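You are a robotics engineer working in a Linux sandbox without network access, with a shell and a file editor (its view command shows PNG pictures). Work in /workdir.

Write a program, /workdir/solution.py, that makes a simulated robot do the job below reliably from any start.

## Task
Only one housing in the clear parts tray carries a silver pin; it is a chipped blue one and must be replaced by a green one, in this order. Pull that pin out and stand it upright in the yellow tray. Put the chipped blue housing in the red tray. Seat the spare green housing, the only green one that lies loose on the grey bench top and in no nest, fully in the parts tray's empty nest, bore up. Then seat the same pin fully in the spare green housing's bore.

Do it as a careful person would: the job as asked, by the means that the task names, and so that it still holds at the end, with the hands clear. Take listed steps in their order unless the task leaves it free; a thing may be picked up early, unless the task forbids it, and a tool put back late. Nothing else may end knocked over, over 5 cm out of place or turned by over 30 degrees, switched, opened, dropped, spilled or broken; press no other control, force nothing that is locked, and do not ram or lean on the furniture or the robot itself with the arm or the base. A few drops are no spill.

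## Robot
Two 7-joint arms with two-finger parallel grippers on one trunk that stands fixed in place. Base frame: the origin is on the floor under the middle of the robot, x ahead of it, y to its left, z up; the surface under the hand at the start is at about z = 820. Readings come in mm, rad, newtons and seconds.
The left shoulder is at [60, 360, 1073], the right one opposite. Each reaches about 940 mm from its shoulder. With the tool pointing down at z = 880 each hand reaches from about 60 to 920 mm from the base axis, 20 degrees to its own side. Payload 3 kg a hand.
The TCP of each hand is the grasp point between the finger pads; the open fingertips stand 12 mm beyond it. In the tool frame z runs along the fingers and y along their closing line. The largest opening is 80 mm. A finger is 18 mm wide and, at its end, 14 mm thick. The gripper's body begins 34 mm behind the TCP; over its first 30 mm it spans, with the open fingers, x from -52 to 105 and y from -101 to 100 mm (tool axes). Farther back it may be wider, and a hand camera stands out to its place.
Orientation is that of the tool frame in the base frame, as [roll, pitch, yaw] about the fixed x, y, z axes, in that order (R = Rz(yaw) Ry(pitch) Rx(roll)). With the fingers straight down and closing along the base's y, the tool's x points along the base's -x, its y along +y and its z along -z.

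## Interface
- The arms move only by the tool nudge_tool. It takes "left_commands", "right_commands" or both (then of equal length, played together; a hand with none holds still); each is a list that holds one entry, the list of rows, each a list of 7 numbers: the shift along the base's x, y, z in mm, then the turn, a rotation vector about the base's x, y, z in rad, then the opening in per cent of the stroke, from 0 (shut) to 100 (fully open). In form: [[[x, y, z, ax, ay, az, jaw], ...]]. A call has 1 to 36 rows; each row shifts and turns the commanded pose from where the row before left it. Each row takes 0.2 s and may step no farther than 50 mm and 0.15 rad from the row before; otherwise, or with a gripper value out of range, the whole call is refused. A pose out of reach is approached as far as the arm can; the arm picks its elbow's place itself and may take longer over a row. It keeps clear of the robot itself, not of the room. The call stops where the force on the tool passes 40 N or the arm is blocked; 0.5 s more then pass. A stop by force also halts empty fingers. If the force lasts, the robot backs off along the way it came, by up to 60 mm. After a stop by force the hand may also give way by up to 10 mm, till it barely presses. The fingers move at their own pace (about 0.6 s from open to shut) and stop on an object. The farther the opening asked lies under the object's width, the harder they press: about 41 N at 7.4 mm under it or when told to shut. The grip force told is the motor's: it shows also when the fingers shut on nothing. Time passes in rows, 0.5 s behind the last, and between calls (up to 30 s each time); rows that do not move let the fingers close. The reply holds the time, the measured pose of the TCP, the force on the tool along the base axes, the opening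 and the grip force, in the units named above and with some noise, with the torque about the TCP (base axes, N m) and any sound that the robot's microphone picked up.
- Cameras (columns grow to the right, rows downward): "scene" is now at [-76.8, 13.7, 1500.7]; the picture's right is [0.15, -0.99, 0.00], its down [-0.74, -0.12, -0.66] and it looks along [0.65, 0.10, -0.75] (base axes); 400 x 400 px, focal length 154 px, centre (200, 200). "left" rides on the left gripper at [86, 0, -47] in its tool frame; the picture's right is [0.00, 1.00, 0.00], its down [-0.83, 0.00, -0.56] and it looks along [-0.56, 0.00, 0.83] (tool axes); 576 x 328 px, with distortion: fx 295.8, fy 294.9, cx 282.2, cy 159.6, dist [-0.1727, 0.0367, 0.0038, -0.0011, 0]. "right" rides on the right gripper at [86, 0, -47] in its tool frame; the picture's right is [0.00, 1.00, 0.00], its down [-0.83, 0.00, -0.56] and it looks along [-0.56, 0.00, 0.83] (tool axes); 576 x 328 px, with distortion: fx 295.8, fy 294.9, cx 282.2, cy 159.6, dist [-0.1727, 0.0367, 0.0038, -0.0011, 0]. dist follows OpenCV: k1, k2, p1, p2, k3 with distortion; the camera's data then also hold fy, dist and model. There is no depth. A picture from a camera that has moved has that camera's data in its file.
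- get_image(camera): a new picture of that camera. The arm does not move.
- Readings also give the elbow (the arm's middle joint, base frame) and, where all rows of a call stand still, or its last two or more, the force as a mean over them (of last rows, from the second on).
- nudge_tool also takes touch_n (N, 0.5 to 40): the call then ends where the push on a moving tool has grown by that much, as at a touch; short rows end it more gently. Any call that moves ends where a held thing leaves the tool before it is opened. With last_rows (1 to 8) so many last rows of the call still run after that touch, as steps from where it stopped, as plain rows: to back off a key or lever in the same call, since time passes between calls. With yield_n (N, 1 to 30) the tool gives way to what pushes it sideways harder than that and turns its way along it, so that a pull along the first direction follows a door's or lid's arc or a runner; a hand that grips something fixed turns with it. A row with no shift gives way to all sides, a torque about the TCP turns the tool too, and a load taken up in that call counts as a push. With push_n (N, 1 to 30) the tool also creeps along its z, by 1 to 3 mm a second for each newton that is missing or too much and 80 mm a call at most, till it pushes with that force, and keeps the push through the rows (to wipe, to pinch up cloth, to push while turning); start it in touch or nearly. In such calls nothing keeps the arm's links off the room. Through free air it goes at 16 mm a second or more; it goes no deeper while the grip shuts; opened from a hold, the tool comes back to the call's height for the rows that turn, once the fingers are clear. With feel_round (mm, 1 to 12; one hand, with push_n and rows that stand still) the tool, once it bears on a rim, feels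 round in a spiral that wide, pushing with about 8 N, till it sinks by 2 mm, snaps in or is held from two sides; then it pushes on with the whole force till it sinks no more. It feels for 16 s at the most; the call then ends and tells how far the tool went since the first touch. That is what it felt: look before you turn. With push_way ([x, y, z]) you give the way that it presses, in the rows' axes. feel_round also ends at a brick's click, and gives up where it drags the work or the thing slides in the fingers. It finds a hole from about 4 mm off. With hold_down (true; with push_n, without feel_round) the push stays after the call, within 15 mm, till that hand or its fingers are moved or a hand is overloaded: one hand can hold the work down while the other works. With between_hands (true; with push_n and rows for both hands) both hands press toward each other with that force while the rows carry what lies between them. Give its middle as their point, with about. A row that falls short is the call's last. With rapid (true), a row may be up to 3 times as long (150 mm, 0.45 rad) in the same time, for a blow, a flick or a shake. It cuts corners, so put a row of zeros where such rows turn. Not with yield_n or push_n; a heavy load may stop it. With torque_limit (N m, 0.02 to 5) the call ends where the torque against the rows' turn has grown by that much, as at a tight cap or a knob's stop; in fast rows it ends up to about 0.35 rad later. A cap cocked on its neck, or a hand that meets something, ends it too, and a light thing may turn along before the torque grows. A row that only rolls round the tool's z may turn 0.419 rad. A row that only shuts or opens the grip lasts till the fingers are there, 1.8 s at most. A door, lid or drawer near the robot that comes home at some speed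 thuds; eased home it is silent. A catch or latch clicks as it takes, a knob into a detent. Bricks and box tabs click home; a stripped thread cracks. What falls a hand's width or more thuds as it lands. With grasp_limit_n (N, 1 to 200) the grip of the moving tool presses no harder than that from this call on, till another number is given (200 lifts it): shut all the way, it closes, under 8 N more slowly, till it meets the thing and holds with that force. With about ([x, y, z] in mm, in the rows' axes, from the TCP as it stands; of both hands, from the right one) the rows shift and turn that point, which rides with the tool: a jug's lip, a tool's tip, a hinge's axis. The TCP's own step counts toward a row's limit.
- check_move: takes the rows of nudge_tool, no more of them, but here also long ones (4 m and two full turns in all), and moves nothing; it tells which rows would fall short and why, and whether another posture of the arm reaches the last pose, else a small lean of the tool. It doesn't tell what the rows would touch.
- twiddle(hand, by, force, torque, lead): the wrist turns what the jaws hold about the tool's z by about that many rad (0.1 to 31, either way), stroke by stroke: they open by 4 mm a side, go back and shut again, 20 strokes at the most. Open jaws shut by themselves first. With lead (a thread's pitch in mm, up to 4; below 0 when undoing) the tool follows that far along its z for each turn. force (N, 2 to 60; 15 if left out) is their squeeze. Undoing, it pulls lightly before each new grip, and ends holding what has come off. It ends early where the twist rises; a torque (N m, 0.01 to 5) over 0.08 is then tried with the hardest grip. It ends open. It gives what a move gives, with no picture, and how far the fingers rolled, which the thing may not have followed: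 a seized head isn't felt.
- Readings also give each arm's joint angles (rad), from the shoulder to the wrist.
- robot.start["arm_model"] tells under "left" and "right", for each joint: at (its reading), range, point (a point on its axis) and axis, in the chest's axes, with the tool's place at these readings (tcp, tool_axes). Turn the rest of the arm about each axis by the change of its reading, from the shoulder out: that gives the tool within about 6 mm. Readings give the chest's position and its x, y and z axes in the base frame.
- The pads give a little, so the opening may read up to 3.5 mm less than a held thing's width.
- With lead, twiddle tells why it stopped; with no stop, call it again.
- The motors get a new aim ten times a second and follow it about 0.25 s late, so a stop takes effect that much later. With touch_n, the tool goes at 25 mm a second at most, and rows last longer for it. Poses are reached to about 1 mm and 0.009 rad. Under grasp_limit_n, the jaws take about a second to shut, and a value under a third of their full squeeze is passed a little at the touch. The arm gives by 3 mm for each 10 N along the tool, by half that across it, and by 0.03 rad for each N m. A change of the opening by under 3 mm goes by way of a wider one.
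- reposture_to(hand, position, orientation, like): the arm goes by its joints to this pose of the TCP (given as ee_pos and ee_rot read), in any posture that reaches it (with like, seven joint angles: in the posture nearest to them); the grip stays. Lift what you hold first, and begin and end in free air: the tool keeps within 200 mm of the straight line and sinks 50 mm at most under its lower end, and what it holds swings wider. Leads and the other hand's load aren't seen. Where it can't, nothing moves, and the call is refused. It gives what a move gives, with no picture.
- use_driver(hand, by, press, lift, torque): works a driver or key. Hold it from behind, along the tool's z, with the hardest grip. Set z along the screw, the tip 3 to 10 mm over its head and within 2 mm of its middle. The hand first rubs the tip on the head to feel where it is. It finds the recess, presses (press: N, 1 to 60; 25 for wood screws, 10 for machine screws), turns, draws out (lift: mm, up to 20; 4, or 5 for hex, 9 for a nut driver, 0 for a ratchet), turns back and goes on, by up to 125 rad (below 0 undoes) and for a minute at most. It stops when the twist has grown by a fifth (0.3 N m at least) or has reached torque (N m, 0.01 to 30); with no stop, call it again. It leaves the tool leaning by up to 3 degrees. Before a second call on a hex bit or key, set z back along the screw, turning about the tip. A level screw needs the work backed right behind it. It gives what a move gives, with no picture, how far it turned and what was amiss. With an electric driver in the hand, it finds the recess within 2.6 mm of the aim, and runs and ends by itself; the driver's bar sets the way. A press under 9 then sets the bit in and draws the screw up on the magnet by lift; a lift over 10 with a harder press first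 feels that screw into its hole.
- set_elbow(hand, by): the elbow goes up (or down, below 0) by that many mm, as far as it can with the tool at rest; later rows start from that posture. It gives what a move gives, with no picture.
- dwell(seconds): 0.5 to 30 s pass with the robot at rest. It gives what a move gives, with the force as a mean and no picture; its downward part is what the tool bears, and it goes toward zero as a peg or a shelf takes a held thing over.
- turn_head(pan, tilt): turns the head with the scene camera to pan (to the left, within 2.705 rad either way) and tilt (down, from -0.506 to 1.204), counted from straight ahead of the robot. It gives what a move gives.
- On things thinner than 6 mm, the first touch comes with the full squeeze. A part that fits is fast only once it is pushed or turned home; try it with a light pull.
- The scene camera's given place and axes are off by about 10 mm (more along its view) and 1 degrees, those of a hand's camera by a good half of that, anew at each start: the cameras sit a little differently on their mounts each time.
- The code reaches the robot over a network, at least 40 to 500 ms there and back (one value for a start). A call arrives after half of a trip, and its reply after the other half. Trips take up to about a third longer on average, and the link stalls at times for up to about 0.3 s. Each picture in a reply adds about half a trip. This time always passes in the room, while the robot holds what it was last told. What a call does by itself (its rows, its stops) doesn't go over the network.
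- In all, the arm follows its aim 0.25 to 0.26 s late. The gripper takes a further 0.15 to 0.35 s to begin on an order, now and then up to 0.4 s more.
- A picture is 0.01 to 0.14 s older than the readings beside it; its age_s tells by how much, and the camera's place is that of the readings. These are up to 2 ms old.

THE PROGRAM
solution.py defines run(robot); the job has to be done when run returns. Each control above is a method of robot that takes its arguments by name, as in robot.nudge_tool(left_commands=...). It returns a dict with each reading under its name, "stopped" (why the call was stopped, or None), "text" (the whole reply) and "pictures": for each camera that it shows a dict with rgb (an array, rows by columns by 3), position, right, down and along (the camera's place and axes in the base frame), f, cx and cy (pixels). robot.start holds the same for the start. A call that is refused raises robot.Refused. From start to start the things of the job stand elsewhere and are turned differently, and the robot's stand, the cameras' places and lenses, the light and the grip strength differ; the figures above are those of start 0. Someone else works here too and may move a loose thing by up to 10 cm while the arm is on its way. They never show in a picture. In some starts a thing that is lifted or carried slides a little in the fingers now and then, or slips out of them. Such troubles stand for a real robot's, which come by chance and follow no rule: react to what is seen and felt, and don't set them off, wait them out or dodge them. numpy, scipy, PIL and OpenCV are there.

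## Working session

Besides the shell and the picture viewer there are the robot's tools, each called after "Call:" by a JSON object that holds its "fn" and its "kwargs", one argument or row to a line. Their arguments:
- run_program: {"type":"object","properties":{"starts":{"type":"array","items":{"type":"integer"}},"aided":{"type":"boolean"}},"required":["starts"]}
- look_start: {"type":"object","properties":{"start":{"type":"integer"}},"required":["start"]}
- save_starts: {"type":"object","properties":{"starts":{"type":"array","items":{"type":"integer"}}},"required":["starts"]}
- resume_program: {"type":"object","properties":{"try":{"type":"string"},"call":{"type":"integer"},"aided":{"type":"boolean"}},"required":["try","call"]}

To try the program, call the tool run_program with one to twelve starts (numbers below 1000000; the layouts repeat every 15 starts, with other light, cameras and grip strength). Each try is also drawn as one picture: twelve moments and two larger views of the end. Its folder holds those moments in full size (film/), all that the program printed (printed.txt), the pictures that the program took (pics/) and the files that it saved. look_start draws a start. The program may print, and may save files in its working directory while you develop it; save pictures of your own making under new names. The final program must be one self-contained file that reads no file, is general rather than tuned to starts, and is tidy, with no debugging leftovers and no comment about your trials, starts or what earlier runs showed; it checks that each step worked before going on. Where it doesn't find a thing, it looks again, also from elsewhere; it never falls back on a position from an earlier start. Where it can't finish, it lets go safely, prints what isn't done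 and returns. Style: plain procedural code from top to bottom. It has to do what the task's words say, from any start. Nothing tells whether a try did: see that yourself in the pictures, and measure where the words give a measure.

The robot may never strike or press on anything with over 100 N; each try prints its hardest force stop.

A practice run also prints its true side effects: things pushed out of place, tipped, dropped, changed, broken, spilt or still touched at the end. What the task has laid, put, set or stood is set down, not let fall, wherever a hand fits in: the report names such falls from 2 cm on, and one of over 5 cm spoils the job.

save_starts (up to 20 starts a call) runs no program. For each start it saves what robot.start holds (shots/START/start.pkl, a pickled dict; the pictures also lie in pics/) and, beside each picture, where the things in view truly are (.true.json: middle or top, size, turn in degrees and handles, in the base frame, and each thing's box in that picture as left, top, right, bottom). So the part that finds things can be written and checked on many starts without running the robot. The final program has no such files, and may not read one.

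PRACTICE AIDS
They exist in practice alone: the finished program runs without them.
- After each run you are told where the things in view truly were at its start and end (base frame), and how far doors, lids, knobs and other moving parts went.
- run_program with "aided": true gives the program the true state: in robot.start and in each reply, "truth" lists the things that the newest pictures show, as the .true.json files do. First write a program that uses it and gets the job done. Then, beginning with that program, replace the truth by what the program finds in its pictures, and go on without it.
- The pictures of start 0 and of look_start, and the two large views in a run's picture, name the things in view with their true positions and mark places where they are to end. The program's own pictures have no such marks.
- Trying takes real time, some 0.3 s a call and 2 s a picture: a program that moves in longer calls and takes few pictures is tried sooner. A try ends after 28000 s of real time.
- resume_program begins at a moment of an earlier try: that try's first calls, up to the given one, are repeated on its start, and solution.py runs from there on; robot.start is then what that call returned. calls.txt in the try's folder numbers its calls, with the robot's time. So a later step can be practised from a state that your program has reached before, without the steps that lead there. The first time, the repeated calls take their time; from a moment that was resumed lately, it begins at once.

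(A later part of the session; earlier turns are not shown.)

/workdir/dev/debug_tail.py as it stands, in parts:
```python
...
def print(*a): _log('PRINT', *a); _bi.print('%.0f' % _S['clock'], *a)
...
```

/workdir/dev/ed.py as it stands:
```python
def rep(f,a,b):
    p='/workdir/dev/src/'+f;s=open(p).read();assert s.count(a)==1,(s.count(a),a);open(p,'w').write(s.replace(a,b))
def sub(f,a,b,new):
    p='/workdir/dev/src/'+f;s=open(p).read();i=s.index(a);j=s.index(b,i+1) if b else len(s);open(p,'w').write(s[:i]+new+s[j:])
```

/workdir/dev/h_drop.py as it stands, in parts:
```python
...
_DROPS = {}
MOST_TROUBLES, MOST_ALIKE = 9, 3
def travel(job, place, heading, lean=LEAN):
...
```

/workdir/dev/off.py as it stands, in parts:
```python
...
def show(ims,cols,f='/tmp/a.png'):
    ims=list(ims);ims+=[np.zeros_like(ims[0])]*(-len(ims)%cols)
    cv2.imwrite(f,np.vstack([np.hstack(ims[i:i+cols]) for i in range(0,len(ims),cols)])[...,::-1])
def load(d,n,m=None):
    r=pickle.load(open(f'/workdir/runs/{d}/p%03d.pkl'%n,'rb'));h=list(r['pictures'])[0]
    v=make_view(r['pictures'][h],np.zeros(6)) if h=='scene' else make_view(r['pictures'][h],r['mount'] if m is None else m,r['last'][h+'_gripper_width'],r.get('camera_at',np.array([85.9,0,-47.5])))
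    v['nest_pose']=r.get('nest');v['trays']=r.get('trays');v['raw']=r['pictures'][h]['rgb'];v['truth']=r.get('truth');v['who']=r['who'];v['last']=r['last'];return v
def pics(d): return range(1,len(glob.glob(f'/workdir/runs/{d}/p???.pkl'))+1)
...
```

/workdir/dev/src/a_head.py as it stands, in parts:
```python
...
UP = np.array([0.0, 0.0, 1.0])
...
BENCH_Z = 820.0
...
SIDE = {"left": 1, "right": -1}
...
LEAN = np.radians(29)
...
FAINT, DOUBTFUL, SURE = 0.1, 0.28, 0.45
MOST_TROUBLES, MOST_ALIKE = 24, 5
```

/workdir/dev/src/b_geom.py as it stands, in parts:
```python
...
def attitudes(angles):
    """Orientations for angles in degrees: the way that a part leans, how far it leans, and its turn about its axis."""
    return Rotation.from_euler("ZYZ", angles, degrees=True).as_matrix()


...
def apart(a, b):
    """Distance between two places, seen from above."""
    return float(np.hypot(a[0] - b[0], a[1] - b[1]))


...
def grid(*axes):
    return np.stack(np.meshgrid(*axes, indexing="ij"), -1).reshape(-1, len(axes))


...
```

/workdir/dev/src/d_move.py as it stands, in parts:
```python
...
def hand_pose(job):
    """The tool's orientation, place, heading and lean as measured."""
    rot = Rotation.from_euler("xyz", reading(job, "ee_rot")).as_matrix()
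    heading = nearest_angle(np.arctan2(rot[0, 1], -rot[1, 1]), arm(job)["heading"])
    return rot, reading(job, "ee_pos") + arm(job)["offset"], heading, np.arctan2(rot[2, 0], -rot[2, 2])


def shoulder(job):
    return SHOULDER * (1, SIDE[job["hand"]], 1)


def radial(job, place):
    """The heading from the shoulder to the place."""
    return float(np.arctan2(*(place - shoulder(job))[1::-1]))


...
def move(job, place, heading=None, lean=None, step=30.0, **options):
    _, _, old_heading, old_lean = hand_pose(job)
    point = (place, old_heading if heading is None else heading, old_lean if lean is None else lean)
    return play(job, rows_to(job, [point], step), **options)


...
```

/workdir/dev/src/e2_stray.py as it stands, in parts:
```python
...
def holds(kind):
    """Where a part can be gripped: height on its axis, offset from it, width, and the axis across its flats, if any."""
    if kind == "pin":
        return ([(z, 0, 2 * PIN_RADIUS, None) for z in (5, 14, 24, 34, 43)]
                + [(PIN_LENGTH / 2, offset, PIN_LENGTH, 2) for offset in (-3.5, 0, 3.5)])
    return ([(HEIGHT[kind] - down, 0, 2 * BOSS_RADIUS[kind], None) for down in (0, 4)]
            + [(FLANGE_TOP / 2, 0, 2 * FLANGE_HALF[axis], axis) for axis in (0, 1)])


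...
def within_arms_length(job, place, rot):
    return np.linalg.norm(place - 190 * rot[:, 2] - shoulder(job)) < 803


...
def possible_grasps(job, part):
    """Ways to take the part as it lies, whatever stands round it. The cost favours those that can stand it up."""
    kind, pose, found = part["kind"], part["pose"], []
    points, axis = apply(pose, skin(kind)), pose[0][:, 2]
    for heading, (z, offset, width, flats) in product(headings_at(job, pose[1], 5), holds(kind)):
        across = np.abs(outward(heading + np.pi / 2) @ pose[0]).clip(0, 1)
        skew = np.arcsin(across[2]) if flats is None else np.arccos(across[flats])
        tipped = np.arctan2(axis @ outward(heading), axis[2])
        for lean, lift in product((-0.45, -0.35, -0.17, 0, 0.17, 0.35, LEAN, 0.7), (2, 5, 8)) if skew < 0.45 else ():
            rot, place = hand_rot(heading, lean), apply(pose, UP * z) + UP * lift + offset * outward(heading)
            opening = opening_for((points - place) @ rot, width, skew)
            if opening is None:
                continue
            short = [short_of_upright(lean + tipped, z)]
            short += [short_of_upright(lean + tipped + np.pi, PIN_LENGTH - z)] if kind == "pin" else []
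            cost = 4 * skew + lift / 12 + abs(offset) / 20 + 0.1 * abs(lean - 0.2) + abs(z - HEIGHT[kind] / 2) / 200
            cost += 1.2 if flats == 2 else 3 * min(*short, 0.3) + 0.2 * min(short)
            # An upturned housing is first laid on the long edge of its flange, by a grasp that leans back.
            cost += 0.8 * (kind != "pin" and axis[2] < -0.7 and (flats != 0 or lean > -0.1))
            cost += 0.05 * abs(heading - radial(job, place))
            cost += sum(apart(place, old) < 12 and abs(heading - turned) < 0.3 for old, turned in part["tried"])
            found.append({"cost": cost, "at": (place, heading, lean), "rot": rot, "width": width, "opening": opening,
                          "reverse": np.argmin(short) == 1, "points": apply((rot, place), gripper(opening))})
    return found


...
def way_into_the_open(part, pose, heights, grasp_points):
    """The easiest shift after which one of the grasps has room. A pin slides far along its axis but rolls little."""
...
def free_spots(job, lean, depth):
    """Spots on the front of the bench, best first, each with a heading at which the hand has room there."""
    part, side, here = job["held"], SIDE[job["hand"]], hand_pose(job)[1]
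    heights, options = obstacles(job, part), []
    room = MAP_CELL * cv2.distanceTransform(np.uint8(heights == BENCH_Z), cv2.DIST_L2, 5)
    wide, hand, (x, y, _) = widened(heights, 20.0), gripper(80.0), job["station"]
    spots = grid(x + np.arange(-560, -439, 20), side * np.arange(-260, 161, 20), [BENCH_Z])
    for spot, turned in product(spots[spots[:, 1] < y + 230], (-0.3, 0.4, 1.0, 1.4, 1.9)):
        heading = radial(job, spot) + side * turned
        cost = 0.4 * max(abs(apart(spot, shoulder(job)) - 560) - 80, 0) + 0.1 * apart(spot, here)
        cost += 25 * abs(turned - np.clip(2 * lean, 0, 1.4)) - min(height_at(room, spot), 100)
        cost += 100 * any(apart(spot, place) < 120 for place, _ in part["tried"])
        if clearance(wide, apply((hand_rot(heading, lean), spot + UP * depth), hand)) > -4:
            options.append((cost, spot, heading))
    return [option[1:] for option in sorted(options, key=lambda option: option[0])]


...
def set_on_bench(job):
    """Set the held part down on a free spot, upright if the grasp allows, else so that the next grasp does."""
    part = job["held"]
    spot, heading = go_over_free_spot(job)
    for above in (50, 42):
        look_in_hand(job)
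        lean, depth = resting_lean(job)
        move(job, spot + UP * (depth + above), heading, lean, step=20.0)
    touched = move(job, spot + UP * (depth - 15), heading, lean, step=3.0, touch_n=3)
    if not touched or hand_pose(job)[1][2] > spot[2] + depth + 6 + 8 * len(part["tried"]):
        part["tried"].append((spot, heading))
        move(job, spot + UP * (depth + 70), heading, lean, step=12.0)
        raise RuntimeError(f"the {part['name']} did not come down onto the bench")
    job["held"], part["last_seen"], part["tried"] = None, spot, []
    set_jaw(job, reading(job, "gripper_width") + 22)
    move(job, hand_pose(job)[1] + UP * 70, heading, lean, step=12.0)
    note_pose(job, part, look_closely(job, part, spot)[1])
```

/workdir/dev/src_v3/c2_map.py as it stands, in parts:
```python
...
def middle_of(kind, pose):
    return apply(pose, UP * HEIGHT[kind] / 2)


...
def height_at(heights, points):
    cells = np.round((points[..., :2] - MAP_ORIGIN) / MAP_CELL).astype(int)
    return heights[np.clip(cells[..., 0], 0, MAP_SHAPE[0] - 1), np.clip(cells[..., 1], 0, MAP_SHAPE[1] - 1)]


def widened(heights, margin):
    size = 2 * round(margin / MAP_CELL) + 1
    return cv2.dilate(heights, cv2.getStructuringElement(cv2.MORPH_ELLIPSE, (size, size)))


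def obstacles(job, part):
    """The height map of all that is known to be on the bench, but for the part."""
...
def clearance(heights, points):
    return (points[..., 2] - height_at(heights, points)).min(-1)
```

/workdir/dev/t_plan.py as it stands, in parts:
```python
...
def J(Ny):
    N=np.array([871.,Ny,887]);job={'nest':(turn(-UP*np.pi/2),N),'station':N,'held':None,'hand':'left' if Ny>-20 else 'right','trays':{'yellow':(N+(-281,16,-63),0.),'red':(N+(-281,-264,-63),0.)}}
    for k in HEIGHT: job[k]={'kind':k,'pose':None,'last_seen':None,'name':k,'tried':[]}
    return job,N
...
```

```bash
cd /workdir/dev; PYTHONPATH=. python3 - <<'E'
from ed import *
rep('a_head.py','MOST_TROUBLES, MOST_ALIKE = 24, 5','MOST_TROUBLES, MOST_ALIKE = 40, 10')
rep('e2_stray.py','for offset in (-3.5, 0, 3.5)])','for offset in (-5, 0, 5)])')
rep('e2_stray.py','''        for lean, lift in product((-0.45, -0.35, -0.17, 0, 0.17, 0.35, LEAN, 0.7), (2, 5, 8)) if skew < 0.45 else ():
''','''        leans = (-0.45, -0.35, -0.17, 0, 0.17, 0.35, 0.43, LEAN, 0.7) if skew < 0.45 else ()
        for lean, lift in product(leans, (2, 6, 10, 14) if flats == 2 else (2, 4.5, 8)):
''')
rep('e2_stray.py','''    spots = grid(x + np.arange(-560, -439, 20), side * np.arange(-260, 161, 20), [BENCH_Z])
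    for spot, turned in product(spots[spots[:, 1] < y + 230], (-0.3, 0.4, 1.0, 1.4, 1.9)):
        heading = radial(job, spot) + side * turned
        cost = 0.4 * max(abs(apart(spot, shoulder(job)) - 560) - 80, 0) + 0.1 * apart(spot, here)
        cost += 25 * abs(turned - np.clip(2 * lean, 0, 1.4)) - min(height_at(room, spot), 100)
''','''    spots = grid(x + np.arange(-560, -439, 20), side * np.arange(-260, 161, 20), [BENCH_Z])
    for spot, turned in product(spots[spots[:, 1] < y + 230], (-0.3, 0.4, 1.0, 1.4, 1.9, 2.7, 3.5)):
        heading = radial(job, spot) + side * turned
        cost = 0.4 * max(abs(apart(spot, shoulder(job)) - 560) - 80, 0) + 0.1 * apart(spot, here)
        cost += 25 * abs(lean * (turned - 1.4)) + 5 * abs(heading - old_heading) - min(height_at(room, spot), 100)
''')
rep('e2_stray.py','part, side, here = job["held"], SIDE[job["hand"]], hand_pose(job)[1]\n','part, side, (_, here, old_heading, _) = job["held"], SIDE[job["hand"]], hand_pose(job)\n')
sub('e2_stray.py','    touched = move(job, spot + UP * (depth - 15)','        part["tried"].append((spot','''    for force in (3, 7):
        touched = move(job, spot + UP * (depth - 18), heading, lean, step=3.0, touch_n=force)
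        if touched and hand_pose(job)[1][2] < spot[2] + depth + 10:
            break
    else:
''')
E
sed -i 's/^MOST_TROUBLES, MOST_ALIKE = 9, 3/MOST_TROUBLES, MOST_ALIKE = 14, 7/' h_drop.py
cat > t_cov.py <<'E'
from t_plan import *
def outcome(job,part):
    heights, grasps = obstacles(job, part), possible_grasps(job, part)
    points = np.array([g["points"] for g in grasps])
    fits, roomy = [clearance(widened(heights, m), points) > 1.5 for m in (2.0, 6.0)]
    costs = np.array([g["cost"] for g in grasps]) + 0.7 * ~roomy
    us=[g for g in np.argsort(costs) if fits[g] and costs[g]<4.8 and within_arms_length(job, grasps[g]["at"][0], grasps[g]["rot"])]
    if us:
        g=grasps[us[0]];return 'n%d h%.0f l%.0f w%.0f z%.0f'%(len(us),np.degrees(g['at'][1]),np.degrees(g['at'][2]),g['width'],g['at'][0][2]-middle_of(part['kind'],part['pose'])[2])
    try:return 'drag %s'%way_into_the_open(part,part['pose'],heights,points)[:2].round()
    except RuntimeError as e:return 'NONE'
if __name__=='__main__':
  for y in (16,-50,-124,100,140):
    o=[]
    for x,yaw in ((-181,90),(-174,90),(-164,90),(-172,70)):
        job,N=J(129);rot=attitudes([(yaw,90,0)])[0];c=N*(1,1,0)+(x,y,832.5);part=job['pin'];part['pose']=(rot,c-rot@UP*24)
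        o.append(outcome(job,part))
    print(y,' | '.join(o))
E
python3 t_cov.py
```

```text
16 drag [ 0. 60.] | drag [ -0. -17.] | drag [ -0. -17.] | drag [  3. -18.]
-50 drag [  9. -16.] | n3 h-1 l25 w48 z14 | n1 h-0 l29 w48 z14 | n1 h-1 l29 w48 z14
-124 drag [ 18. -22.] | n6 h-1 l25 w48 z14 | n2 h-0 l29 w48 z14 | n2 h-1 l29 w48 z14
100 NONE | NONE | drag [-18. -27.] | drag [-10. -27.]
140 NONE | NONE | drag [-18. -88.] | NONE
```

```bash
cd /workdir/dev; grep "PIC" ../runs/021_start52/log.txt | tail -22 | cut -c1-90 | head -12; python3 - <<'E'
from off import *
d='021_start52';n=len(pics(d))
V=[load(d,k) for k in range(n-3,n+1)]
show([cv2.resize(v['raw'],None,fx=1.3,fy=1.3,interpolation=cv2.INTER_CUBIC) for v in V],2)
E
```

```text
#233   PIC 74 ate>locate>leads>changes>survey>look_down_on short[703, 98, 833] y-174.0 t90
#235   PIC 75 ate>locate>leads>changes>survey>look_down_on short[703, 98, 833] y-174.0 t90
#237   PIC 76 ate>locate>leads>changes>survey>look_down_on short[703, 98, 833] y-174.0 t90
#239   PIC 77 ate>locate>leads>changes>survey>look_down_on short[703, 98, 833] y-174.0 t90
#241   PIC 78 reen>locate>locate>look_closely>look_down_on short[703, 98, 833] y-174.0 t90
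#243   PIC 79 reen>locate>locate>look_closely>look_down_on short[703, 98, 833] y-174.0 t90
#245   PIC 80 reen>locate>locate>look_closely>look_down_on short[703, 98, 833] y-174.0 t90
#247   PIC 81 reen>locate>locate>look_closely>look_down_on short[703, 98, 833] y-174.0 t90
#249   PIC 82 reen>locate>locate>look_closely>look_down_on short[703, 98, 833] y-174.0 t90
#251   PIC 83 reen>locate>locate>look_closely>look_down_on short[703, 98, 833] y-174.0 t90
#253   PIC 84 ate>locate>leads>changes>survey>look_down_on short[703, 98, 833] y-174.0 t90
#255   PIC 85 ate>locate>leads>changes>survey>look_down_on short[703, 98, 833] y-174.0 t90
```

View /tmp/a.png

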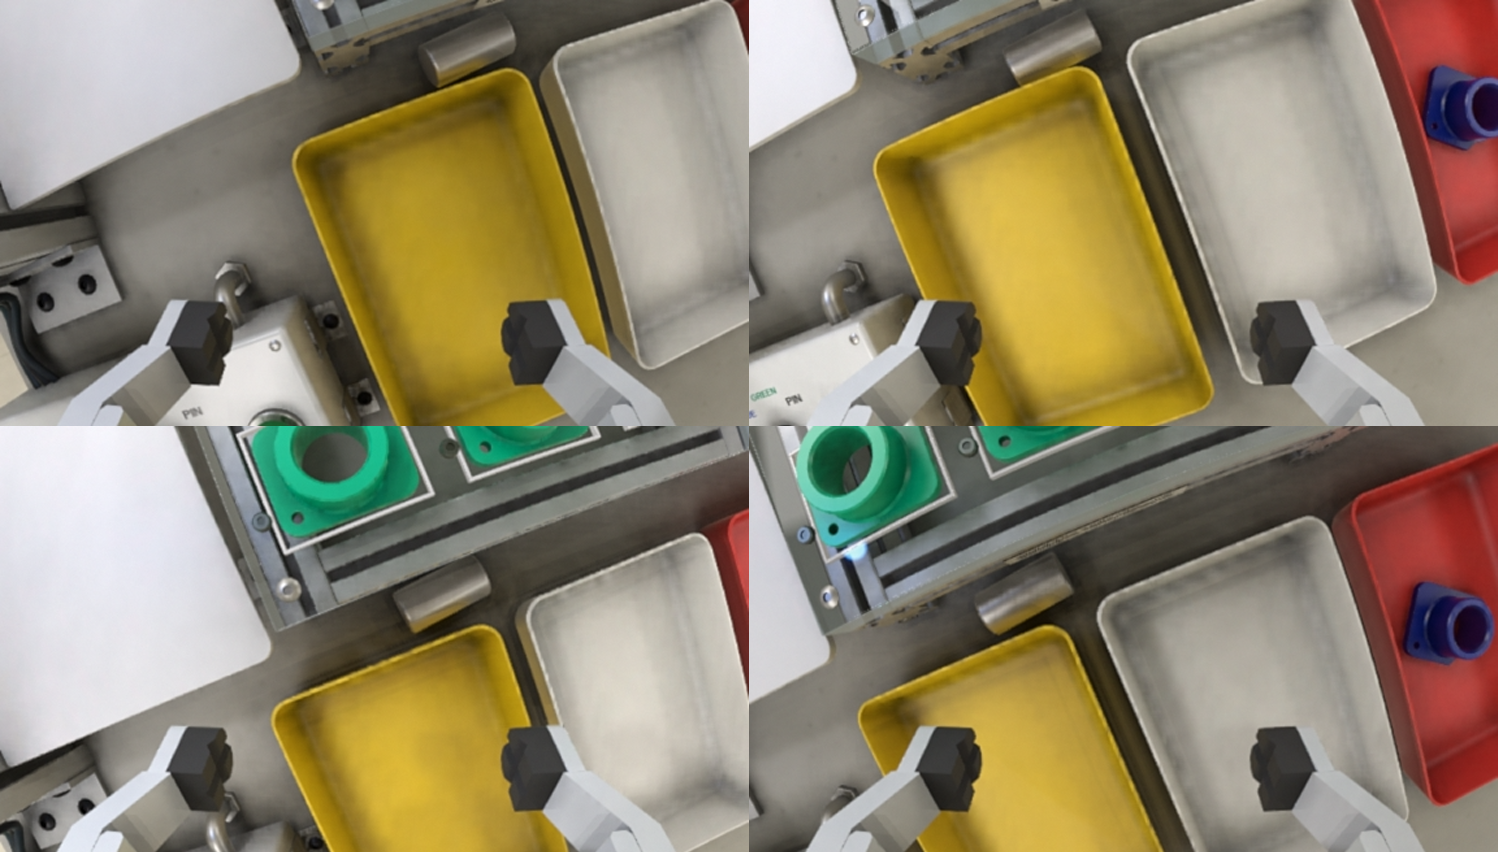

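```bash
cd /workdir/dev; wc -l src/*; cat build.sh; cat h_drop.py; cat src/a_head.py src/b_geom.py
```

```text
   57 src/a_head.py
  253 src/b_geom.py
  207 src/c1_fit.py
   77 src/c2_map.py
  230 src/d_move.py
  243 src/e1_find.py
  219 src/e2_stray.py
  235 src/f_job.py
 1521 total
#!/bin/sh
cd /workdir/dev; cat src/*.py > /workdir/solution.py
[ "$1" = final ] || cat debug_tail.py >> /workdir/solution.py
[ -n "$2" ] && cat "$2" >> /workdir/solution.py
python3 -m pyflakes /workdir/solution.py 2>/dev/null; python3 -c "import ast;ast.parse(open('/workdir/solution.py').read())"; wc -l /workdir/solution.py

# ---- dev harness: let go of the part somewhere on each main carry
_travel = travel
_DROPS = {}
MOST_TROUBLES, MOST_ALIKE = 14, 7
def travel(job, place, heading, lean=LEAN):
    step = job['todo'][0][0] if job['todo'] else ''
    if not _DROPS:
        _DROPS['rng'] = np.random.default_rng(int(abs(job['robot'].start['left_ee_pos'][0] * 1000)))
    if job['held'] and not job['held']['astray'] and step not in _DROPS and job['held']['kind'] in _KINDS and apart(place, hand_pose(job)[1]) > 120:
        _DROPS[step] = 1
        rows = rows_to(job, kept_low(job, route(job, place, heading, lean)), 30.0, 0.13)
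        path = np.cumsum(np.linalg.norm(np.array(rows)[:, :2], axis=1) + 3)
        k = int(np.searchsorted(path, _DROPS['rng'].uniform(0, path[-1])))
        rows = [list(r) for r in rows[:k + 2]] + still(job, 1)
        for r in rows[k:]: r[6] = (GRIP_WIDTH[job['held']['kind']] + 12) / 0.8
        _log('DROP', job['held']['kind'])
        for first in range(0, len(rows), 36):
            job['reply'] = job['robot'].nudge_tool(**{job['hand'] + '_commands': [rows[first:first + 36]]})
            arm(job)["heading"] += sum(row[5] for row in rows[first:first + 36]) / 2
            arm(job)["heading"] = hand_pose(job)[2]
        play(job, still(job, 4))
        raise RuntimeError('harness: did not drop')
    return _travel(job, place, heading, lean)
_locate = locate
def locate(job, part):
    try: return _locate(job, part)
    except RuntimeError as e:
        if 'not found' in str(e): raise KeyError('harness: give up, ' + str(e))
        raise
_KINDS = ('pin',)
"""Replace the chipped blue housing in the parts tray by the spare green one, and move its pin over.

The nest lies at the edge of reach, so the hand works leaning, with its camera on the far side looking
straight down. Parts are measured by fitting their outlines to the hand camera's pictures, where they
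lie and again in the fingers. Lengths are in mm, angles in rad, places in the base frame. A pose is a
pair (rotation matrix, position); a part's own origin is the middle of its foot.
"""
from itertools import product

import cv2
import numpy as np
from scipy.optimize import least_squares
from scipy.spatial.transform import Rotation

UP = np.array([0.0, 0.0, 1.0])
LEVEL = np.eye(3)

# The bench and the things on it.
BENCH_Z = 820.0
OPEN_BENCH_X = (190.0, 740.0)
NEST_ABOVE_BENCH = 67.0
TRAY_HALF, TRAY_HEIGHT, TRAY_FLOOR = np.array([95.0, 62.5]), 35.0, 4.0
TRAY_WALL = [(0.0, TRAY_HEIGHT), (4.0, 24.0), (7.5, 14.0), (11.0, TRAY_FLOOR)]  # inward from the rim, height
PIN_RADIUS, PIN_LENGTH = 12.5, 48.0
PIN_REVERSED = (np.diag([1.0, -1.0, -1.0]), UP * PIN_LENGTH)
FLANGE_HALF, FLANGE_CORNER, FLANGE_TOP = (28.85, 23.85), 8.0, 5.0
BOSS_RADIUS = {"green": 20.15, "blue": 18.1}
HEIGHT = {"green": 20.0, "blue": 23.0, "pin": PIN_LENGTH}
BORE_RADIUS = (13.55, 13.1)
NEST_HALF, NEST_RIM, NEST_PLAY = (31.4, 26.4), 3.8, 5.0
HUES = {"green": (68, 92), "blue": (108, 130), "yellow": (18, 34), "red": (172, 8)}

# The station's furniture as seen from the nest: x from, x to, y from, y to, height above the bench.
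PLATFORMS = [(-151, 151, -208, 46, 70.5), (-158, 160, 55, 360, 60)]
KEEP_OFF = [(-151, 151, -490, -208, 100), (0, 70, 210, 280, 85),  # the blue housings
            (-372, -260, 98, 335, 54), (-340, -292, 114, 320, 76),  # the control box and its controls
            (-366, -206, -457, -351, 62), (-380, -280, -700, -480, 75),  # the pin block and the plugs
            (-220, -145, 190, 295, 600)]  # the post
OTHER_NESTS = [(x, y, 0) for x in (-99.5, 0, 100.5) for y in (0, -80, -160) if x or y]
WHITE_TRAY = (-281, -124, 0)
MAP_CELL, MAP_ORIGIN, MAP_SHAPE = 2.0, np.array([0.0, -900.0]), (620, 900)

# The robot.
CAMERA_AXES = Rotation.from_euler("xyz", [-34.2, 0.0, 90.0], degrees=True).as_matrix()
MOUNT_SPREAD = np.array([4.0, 4.0, 4.0, 0.008, 0.008, 0.008])
SIDE = {"left": 1, "right": -1}
SHOULDER = np.array([60.0, 360.0, 1073.0])
PARK = np.array([400.0, 540.0, 1130.0])
ELBOW_UP = [0.3, 0.3, 0.0, 2.1, 0.0, 0.5, -3.0]
LEAN = np.radians(29)
TRAVEL_Z, CARRY_Z = 975.0, 930.0
GRIP_HEIGHT = {"green": 21.5, "blue": 23.0, "pin": 40.0}
GRIP_WIDTH = {"green": 39.3, "blue": 35.5, "pin": 24.3}
TOPPLES_AT = {"green": 0.7, "blue": 0.7, "pin": 0.2}
ON_ITS_SIDE = {"green": 1.8, "blue": 1.8, "pin": np.pi / 2}
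FAINT, DOUBTFUL, SURE = 0.1, 0.28, 0.45
MOST_TROUBLES, MOST_ALIKE = 40, 10


# ---------------------------------------------------------------- geometry

def turn(rotvec):
    return cv2.Rodrigues(np.asarray(rotvec, float))[0]


def attitudes(angles):
    """Orientations for angles in degrees: the way that a part leans, how far it leans, and its turn about its axis."""
    return Rotation.from_euler("ZYZ", angles, degrees=True).as_matrix()


def unit(v):
    return v / np.maximum(np.linalg.norm(v, axis=-1, keepdims=True), 1e-9)


def apart(a, b):
    """Distance between two places, seen from above."""
    return float(np.hypot(a[0] - b[0], a[1] - b[1]))


def at_height(place, z):
    return np.array([place[0], place[1], z], float)


def outward(heading):
    return np.array([np.cos(heading), np.sin(heading), 0.0])


def nearest_angle(angle, to, period=2 * np.pi):
    return to + (angle - to + period / 2) % period - period / 2


def yaw_of(rot):
    return float(np.arctan2(rot[1, 0], rot[0, 0]))


def tilt_of(rot):
    return float(np.arccos(np.clip(rot[2, 2], -1, 1)))


def apply(pose, points):
    return points @ pose[0].T + pose[1]


def compose(a, b):
    return a[0] @ b[0], apply(a, b[1])


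def invert(pose):
    return pose[0].T, -pose[0].T @ pose[1]


def grid(*axes):
    return np.stack(np.meshgrid(*axes, indexing="ij"), -1).reshape(-1, len(axes))


def span(half, step):
    return np.linspace(-half, half, 2 * round(half / step) + 1)


def circle(radius, z, count=48):
    a = np.linspace(0, 2 * np.pi, count, endpoint=False)
    return np.c_[radius * np.cos(a), radius * np.sin(a), np.full(count, z)]


def rounded_box(half, radius, z):
    arcs = []
    for k, signs in enumerate(((1, 1), (-1, 1), (-1, -1), (1, -1))):
        a = (k + np.linspace(0, 1, 5)) * np.pi / 2
        arcs.append(signs * (np.array(half) - radius) + radius * np.c_[np.cos(a), np.sin(a)])
    loop = np.vstack([np.vstack([arc, np.linspace(arc[-1], arcs[(k + 1) % 4][0], 14)[1:-1]])
                      for k, arc in enumerate(arcs)])
    return np.c_[loop, np.full(len(loop), z)]


def in_hull(corners, points):
    hull = cv2.convexHull(corners.astype(np.float32))[:, 0]
    side = np.roll(hull, -1, 0) - hull
    inward = np.c_[-side[:, 1], side[:, 0]]
    return (points @ inward.T >= (hull * inward).sum(1)).all(-1)


# ---------------------------------------------------------------- pictures

def white_balanced(rgb):
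    pixels = rgb[::3, ::3].reshape(-1, 3)
    greyish = pixels[(pixels.min(1) > 0.68 * pixels.max(1)) & (pixels.max(1) > 60) & (pixels.max(1) < 245)]
    cast = np.median(greyish / greyish.mean(1, keepdims=True), 0) if len(greyish) else np.ones(3)
    return np.minimum(rgb / cast, 255).astype(np.float32)


def make_view(picture, mount, opening=None, camera_at=np.zeros(3)):
    """A picture with its camera's data, colour channels and, for a hand camera, the tool's pose."""
    u, _, vt = np.linalg.svd(np.column_stack([picture["right"], picture["down"], picture["along"]]))
    axes, position = u @ vt, np.array(picture["position"], float)
    rgb = white_balanced(cv2.GaussianBlur(picture["rgb"].astype(np.float32), (0, 0), 0.7))
    red, green, blue = cv2.split(rgb)
    tool = axes @ CAMERA_AXES.T
    return {"axes": axes, "position": position, "mount": mount, "opening": opening,
            "tool": (tool, position - tool @ camera_at),
            "focal": np.array([picture["f"], picture.get("fy", picture["f"])]),
            "centre": np.array([picture["cx"], picture["cy"]]), "dist": picture.get("dist", np.zeros(5)),
            "rgb": rgb, "hsv": cv2.cvtColor(rgb.round().astype(np.uint8), cv2.COLOR_RGB2HSV),
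            "green": green - red, "blue": blue - (red + green) / 2,
            "yellow": (red + green) / 2 - blue, "red": red - (green + blue) / 2,
            "pad": -rgb.mean(2), "nest": rgb.min(2)}


def eye(view):
    """The camera's pose, corrected by what is known about its mount."""
    return view["axes"] @ turn(view["mount"][3:]), view["position"] + view["axes"] @ view["mount"][:3]


def flatten(view, points):
    """Where points fall in a picture without distortion, of focal length 1."""
    axes, place = eye(view)
    q = (points - place) @ axes
    return q[..., :2] / np.maximum(q[..., 2:], 1.0)


def project(view, points):
    q = flatten(view, points)
    x, y = q[..., 0], q[..., 1]
    k1, k2, p1, p2, k3 = view["dist"]
    r = x * x + y * y
    gain = 1 + r * (k1 + r * (k2 + r * k3))
    bent = np.stack([x * gain + 2 * p1 * x * y + p2 * (r + 2 * x * x),
                     y * gain + p1 * (r + 2 * y * y) + 2 * p2 * x * y], -1)
    return np.clip(bent * view["focal"] + view["centre"], -9999, 9999)


def sample(image, pixels):
    """The image's values at pixels given as rows x columns x 2."""
    pixels = pixels.astype(np.float32)
    return cv2.remap(image, pixels[..., 0], pixels[..., 1], cv2.INTER_LINEAR, borderMode=cv2.BORDER_REPLICATE)


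def in_sight(view, points):
    """Which points lie inside the picture and not behind the fingers."""
    pixels = project(view, points)
    seen = ((pixels > 3) & (pixels < np.array(view["rgb"].shape[1::-1]) - 4)).all(-1)
    if view["opening"] is not None:
        spots = flatten(view, points)
        for profile in ([(-1, 13), (16, 13), (-1, -9), (16, -9)], [(6, -6), (20, -6), (10, -40), (30, -40)]):
            for side in (1, -1):
                finger = [(x, side * (view["opening"] / 2 + y), z) for x in (-11, 11) for y, z in profile]
                seen &= ~in_hull(flatten(view, apply(view["tool"], np.array(finger))), spots)
    return seen


def colour_at(view, colour, points):
    """For points given as rows x columns x 3: 1 where the colour shows, -1 where not, 0 out of sight."""
    hue, saturation, value = cv2.split(view["hsv"])
    low, high = HUES[colour]
    mask = ((hue.astype(int) - low) % 180 <= (high - low) % 180) & (saturation > 100) & (value > 25)
    return sample(2 * mask.astype(np.float32) - 1, project(view, points)) * in_sight(view, points)


def plane(middle, half, step):
    """A level square of points: rows run along x, columns along y."""
    steps = span(half, step)
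    return (middle + grid(steps, steps, [0.0])).reshape(len(steps), len(steps), 3)


def peaks(score, points, least, gap, most=40):
    """The points with the highest scores, best first and at least a gap apart."""
    found = []
    while score.max() > least and len(found) < most:
        found.append(points[np.unravel_index(score.argmax(), score.shape)])
        score = score * (np.linalg.norm((points - found[-1])[..., :2], axis=2) > gap)
    return found


def mean_over(image, kernel):
    return cv2.filter2D(np.float32(image), -1, np.float32(kernel / kernel.sum()), borderType=cv2.BORDER_CONSTANT)


def patches(shown, points, least):
    """The middles of housing-sized patches, on a plane with a step of 3 mm."""
    share = mean_over(np.maximum(shown, 0), cv2.getStructuringElement(cv2.MORPH_ELLIPSE, (21, 21)))
    return peaks(cv2.GaussianBlur(share, (0, 0), 1.5), points, least, 52)


def colour_spots(view, colour, middle, half, least=0.35):
    """Places on the level of middle where a housing of the colour shows."""
    points = plane(middle, half, 3.0)
    return patches(colour_at(view, colour, points), points, least)


def differs(before, after, points):
    """For two views from about one place: at which points they differ, and which points they both show."""
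    seen = in_sight(before, points) & in_sight(after, points)
    old, new = [np.log(sample(view["rgb"], project(view, points)) + 25) for view in (before, after)]
    new -= np.median((new - old)[seen], 0)
    brighter, darker = [a - cv2.dilate(b, np.ones((3, 3))) for a, b in ((new, old), (old, new))]
    return seen & (np.maximum(brighter, darker).max(2) > 0.13), seen


def edges_across(views, points, yaws):
    """For each of the yaws of half a turn: how clearly edges run across it rather than along it, from -1 to 1."""
    total, count = 0.0, 0.0
    for view in views:
        image = cv2.GaussianBlur(np.log(sample(view["rgb"], project(view, points)) + 25), (0, 0), 0.7)
        by_x, by_y = [cv2.Sobel(image, -1, *order) / 8 for order in ((0, 1), (1, 0))]
        across = np.array([np.linalg.norm(by_x * np.cos(yaw) + by_y * np.sin(yaw), axis=2) for yaw in yaws])
        along = np.roll(across, len(yaws) // 2, 0)
        seen = in_sight(view, points)
        total, count = total + seen * (across - along) / (across + along + 0.04), count + seen
    return np.float32(total / np.maximum(count, 1))


def pin_guesses(views, floor, free):
    """The likeliest pins on the free points of the floor, a plane with a step of 1.5 mm: (place, attitudes, likeness).

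    A lying pin has two ends, two flanks and stripes of light along it; a standing one shows a round top.
    """
    yaws, offsets = np.radians(np.arange(0, 180, 11.25)), plane(np.zeros(3), 33.0, 1.5)
    lying, standing = [], 0.0
    for yaw, low, high in zip(yaws, *[edges_across(views, floor + UP * z, yaws) for z in (PIN_RADIUS, PIN_LENGTH)]):
        u, v, _ = np.moveaxis(offsets @ turn(UP * yaw), -1, 0)
        ends, flanks, top = [cv2.dilate(np.maximum(edges, 0), np.ones((3, 3))) for edges in (low, -low, high)]
        signs = [mean_over(-low, (abs(u) < 19) & (abs(v) < 10))]
        for side in (1, -1):
            signs += [mean_over(ends, (abs(u - side * PIN_LENGTH / 2) < 1) & (abs(v) < 9)),
                      mean_over(flanks, (abs(v - side * PIN_RADIUS) < 1) & (abs(u) < 20))]
        lying.append(free * np.prod(np.maximum(signs, 0), 0) ** 0.2)
        standing += free * mean_over(top, (abs(abs(u) - PIN_RADIUS) < 1) & (abs(v) < 1.5)) / len(yaws)
    lying, ways = np.max(lying, 0), np.degrees(yaws[np.argmax(lying, 0)])
    upright = attitudes([(0, 0, 0)] + [(way, 22, 0) for way in range(0, 360, 60)])
    guesses = [(at[:3], upright, at[3]) for at in peaks(standing, np.dstack([floor, standing]), 0.3, 15, 3)]
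    for at in peaks(lying, np.dstack([floor, lying, ways]), 0.2, 15, 4):
        guesses.append((at[:3], attitudes(grid(at[4] + span(5, 5), 90 + span(30, 15), [0])), at[3]))
    return guesses


def on_open_bench(points):
    return (points[..., 0] > OPEN_BENCH_X[0]) & (points[..., 0] < OPEN_BENCH_X[1])


def tray_in_view(view, colour, middle, half):
    """The middle and the yaw of the coloured tray, or None."""
    points = plane(at_height(middle, BENCH_Z + TRAY_HEIGHT), half, 3.0)
    shown = colour_at(view, colour, points) * on_open_bench(points)
    offsets = plane(np.zeros(3), 117.0, 3.0)
    best = (0.0, None, None)
    for yaw in np.radians(np.arange(0, 180, 3)):
        inside = (np.abs(offsets @ turn(UP * yaw))[..., :2] < TRAY_HALF).all(-1)
        score = cv2.GaussianBlur(mean_over(shown, inside), (0, 0), 1.0)
        if score.max() > best[0]:
            best = (score.max(), points[np.unravel_index(score.argmax(), score.shape)], yaw)
    return (at_height(best[1], BENCH_Z + TRAY_FLOOR), best[2]) if best[0] > 0.3 else None
```

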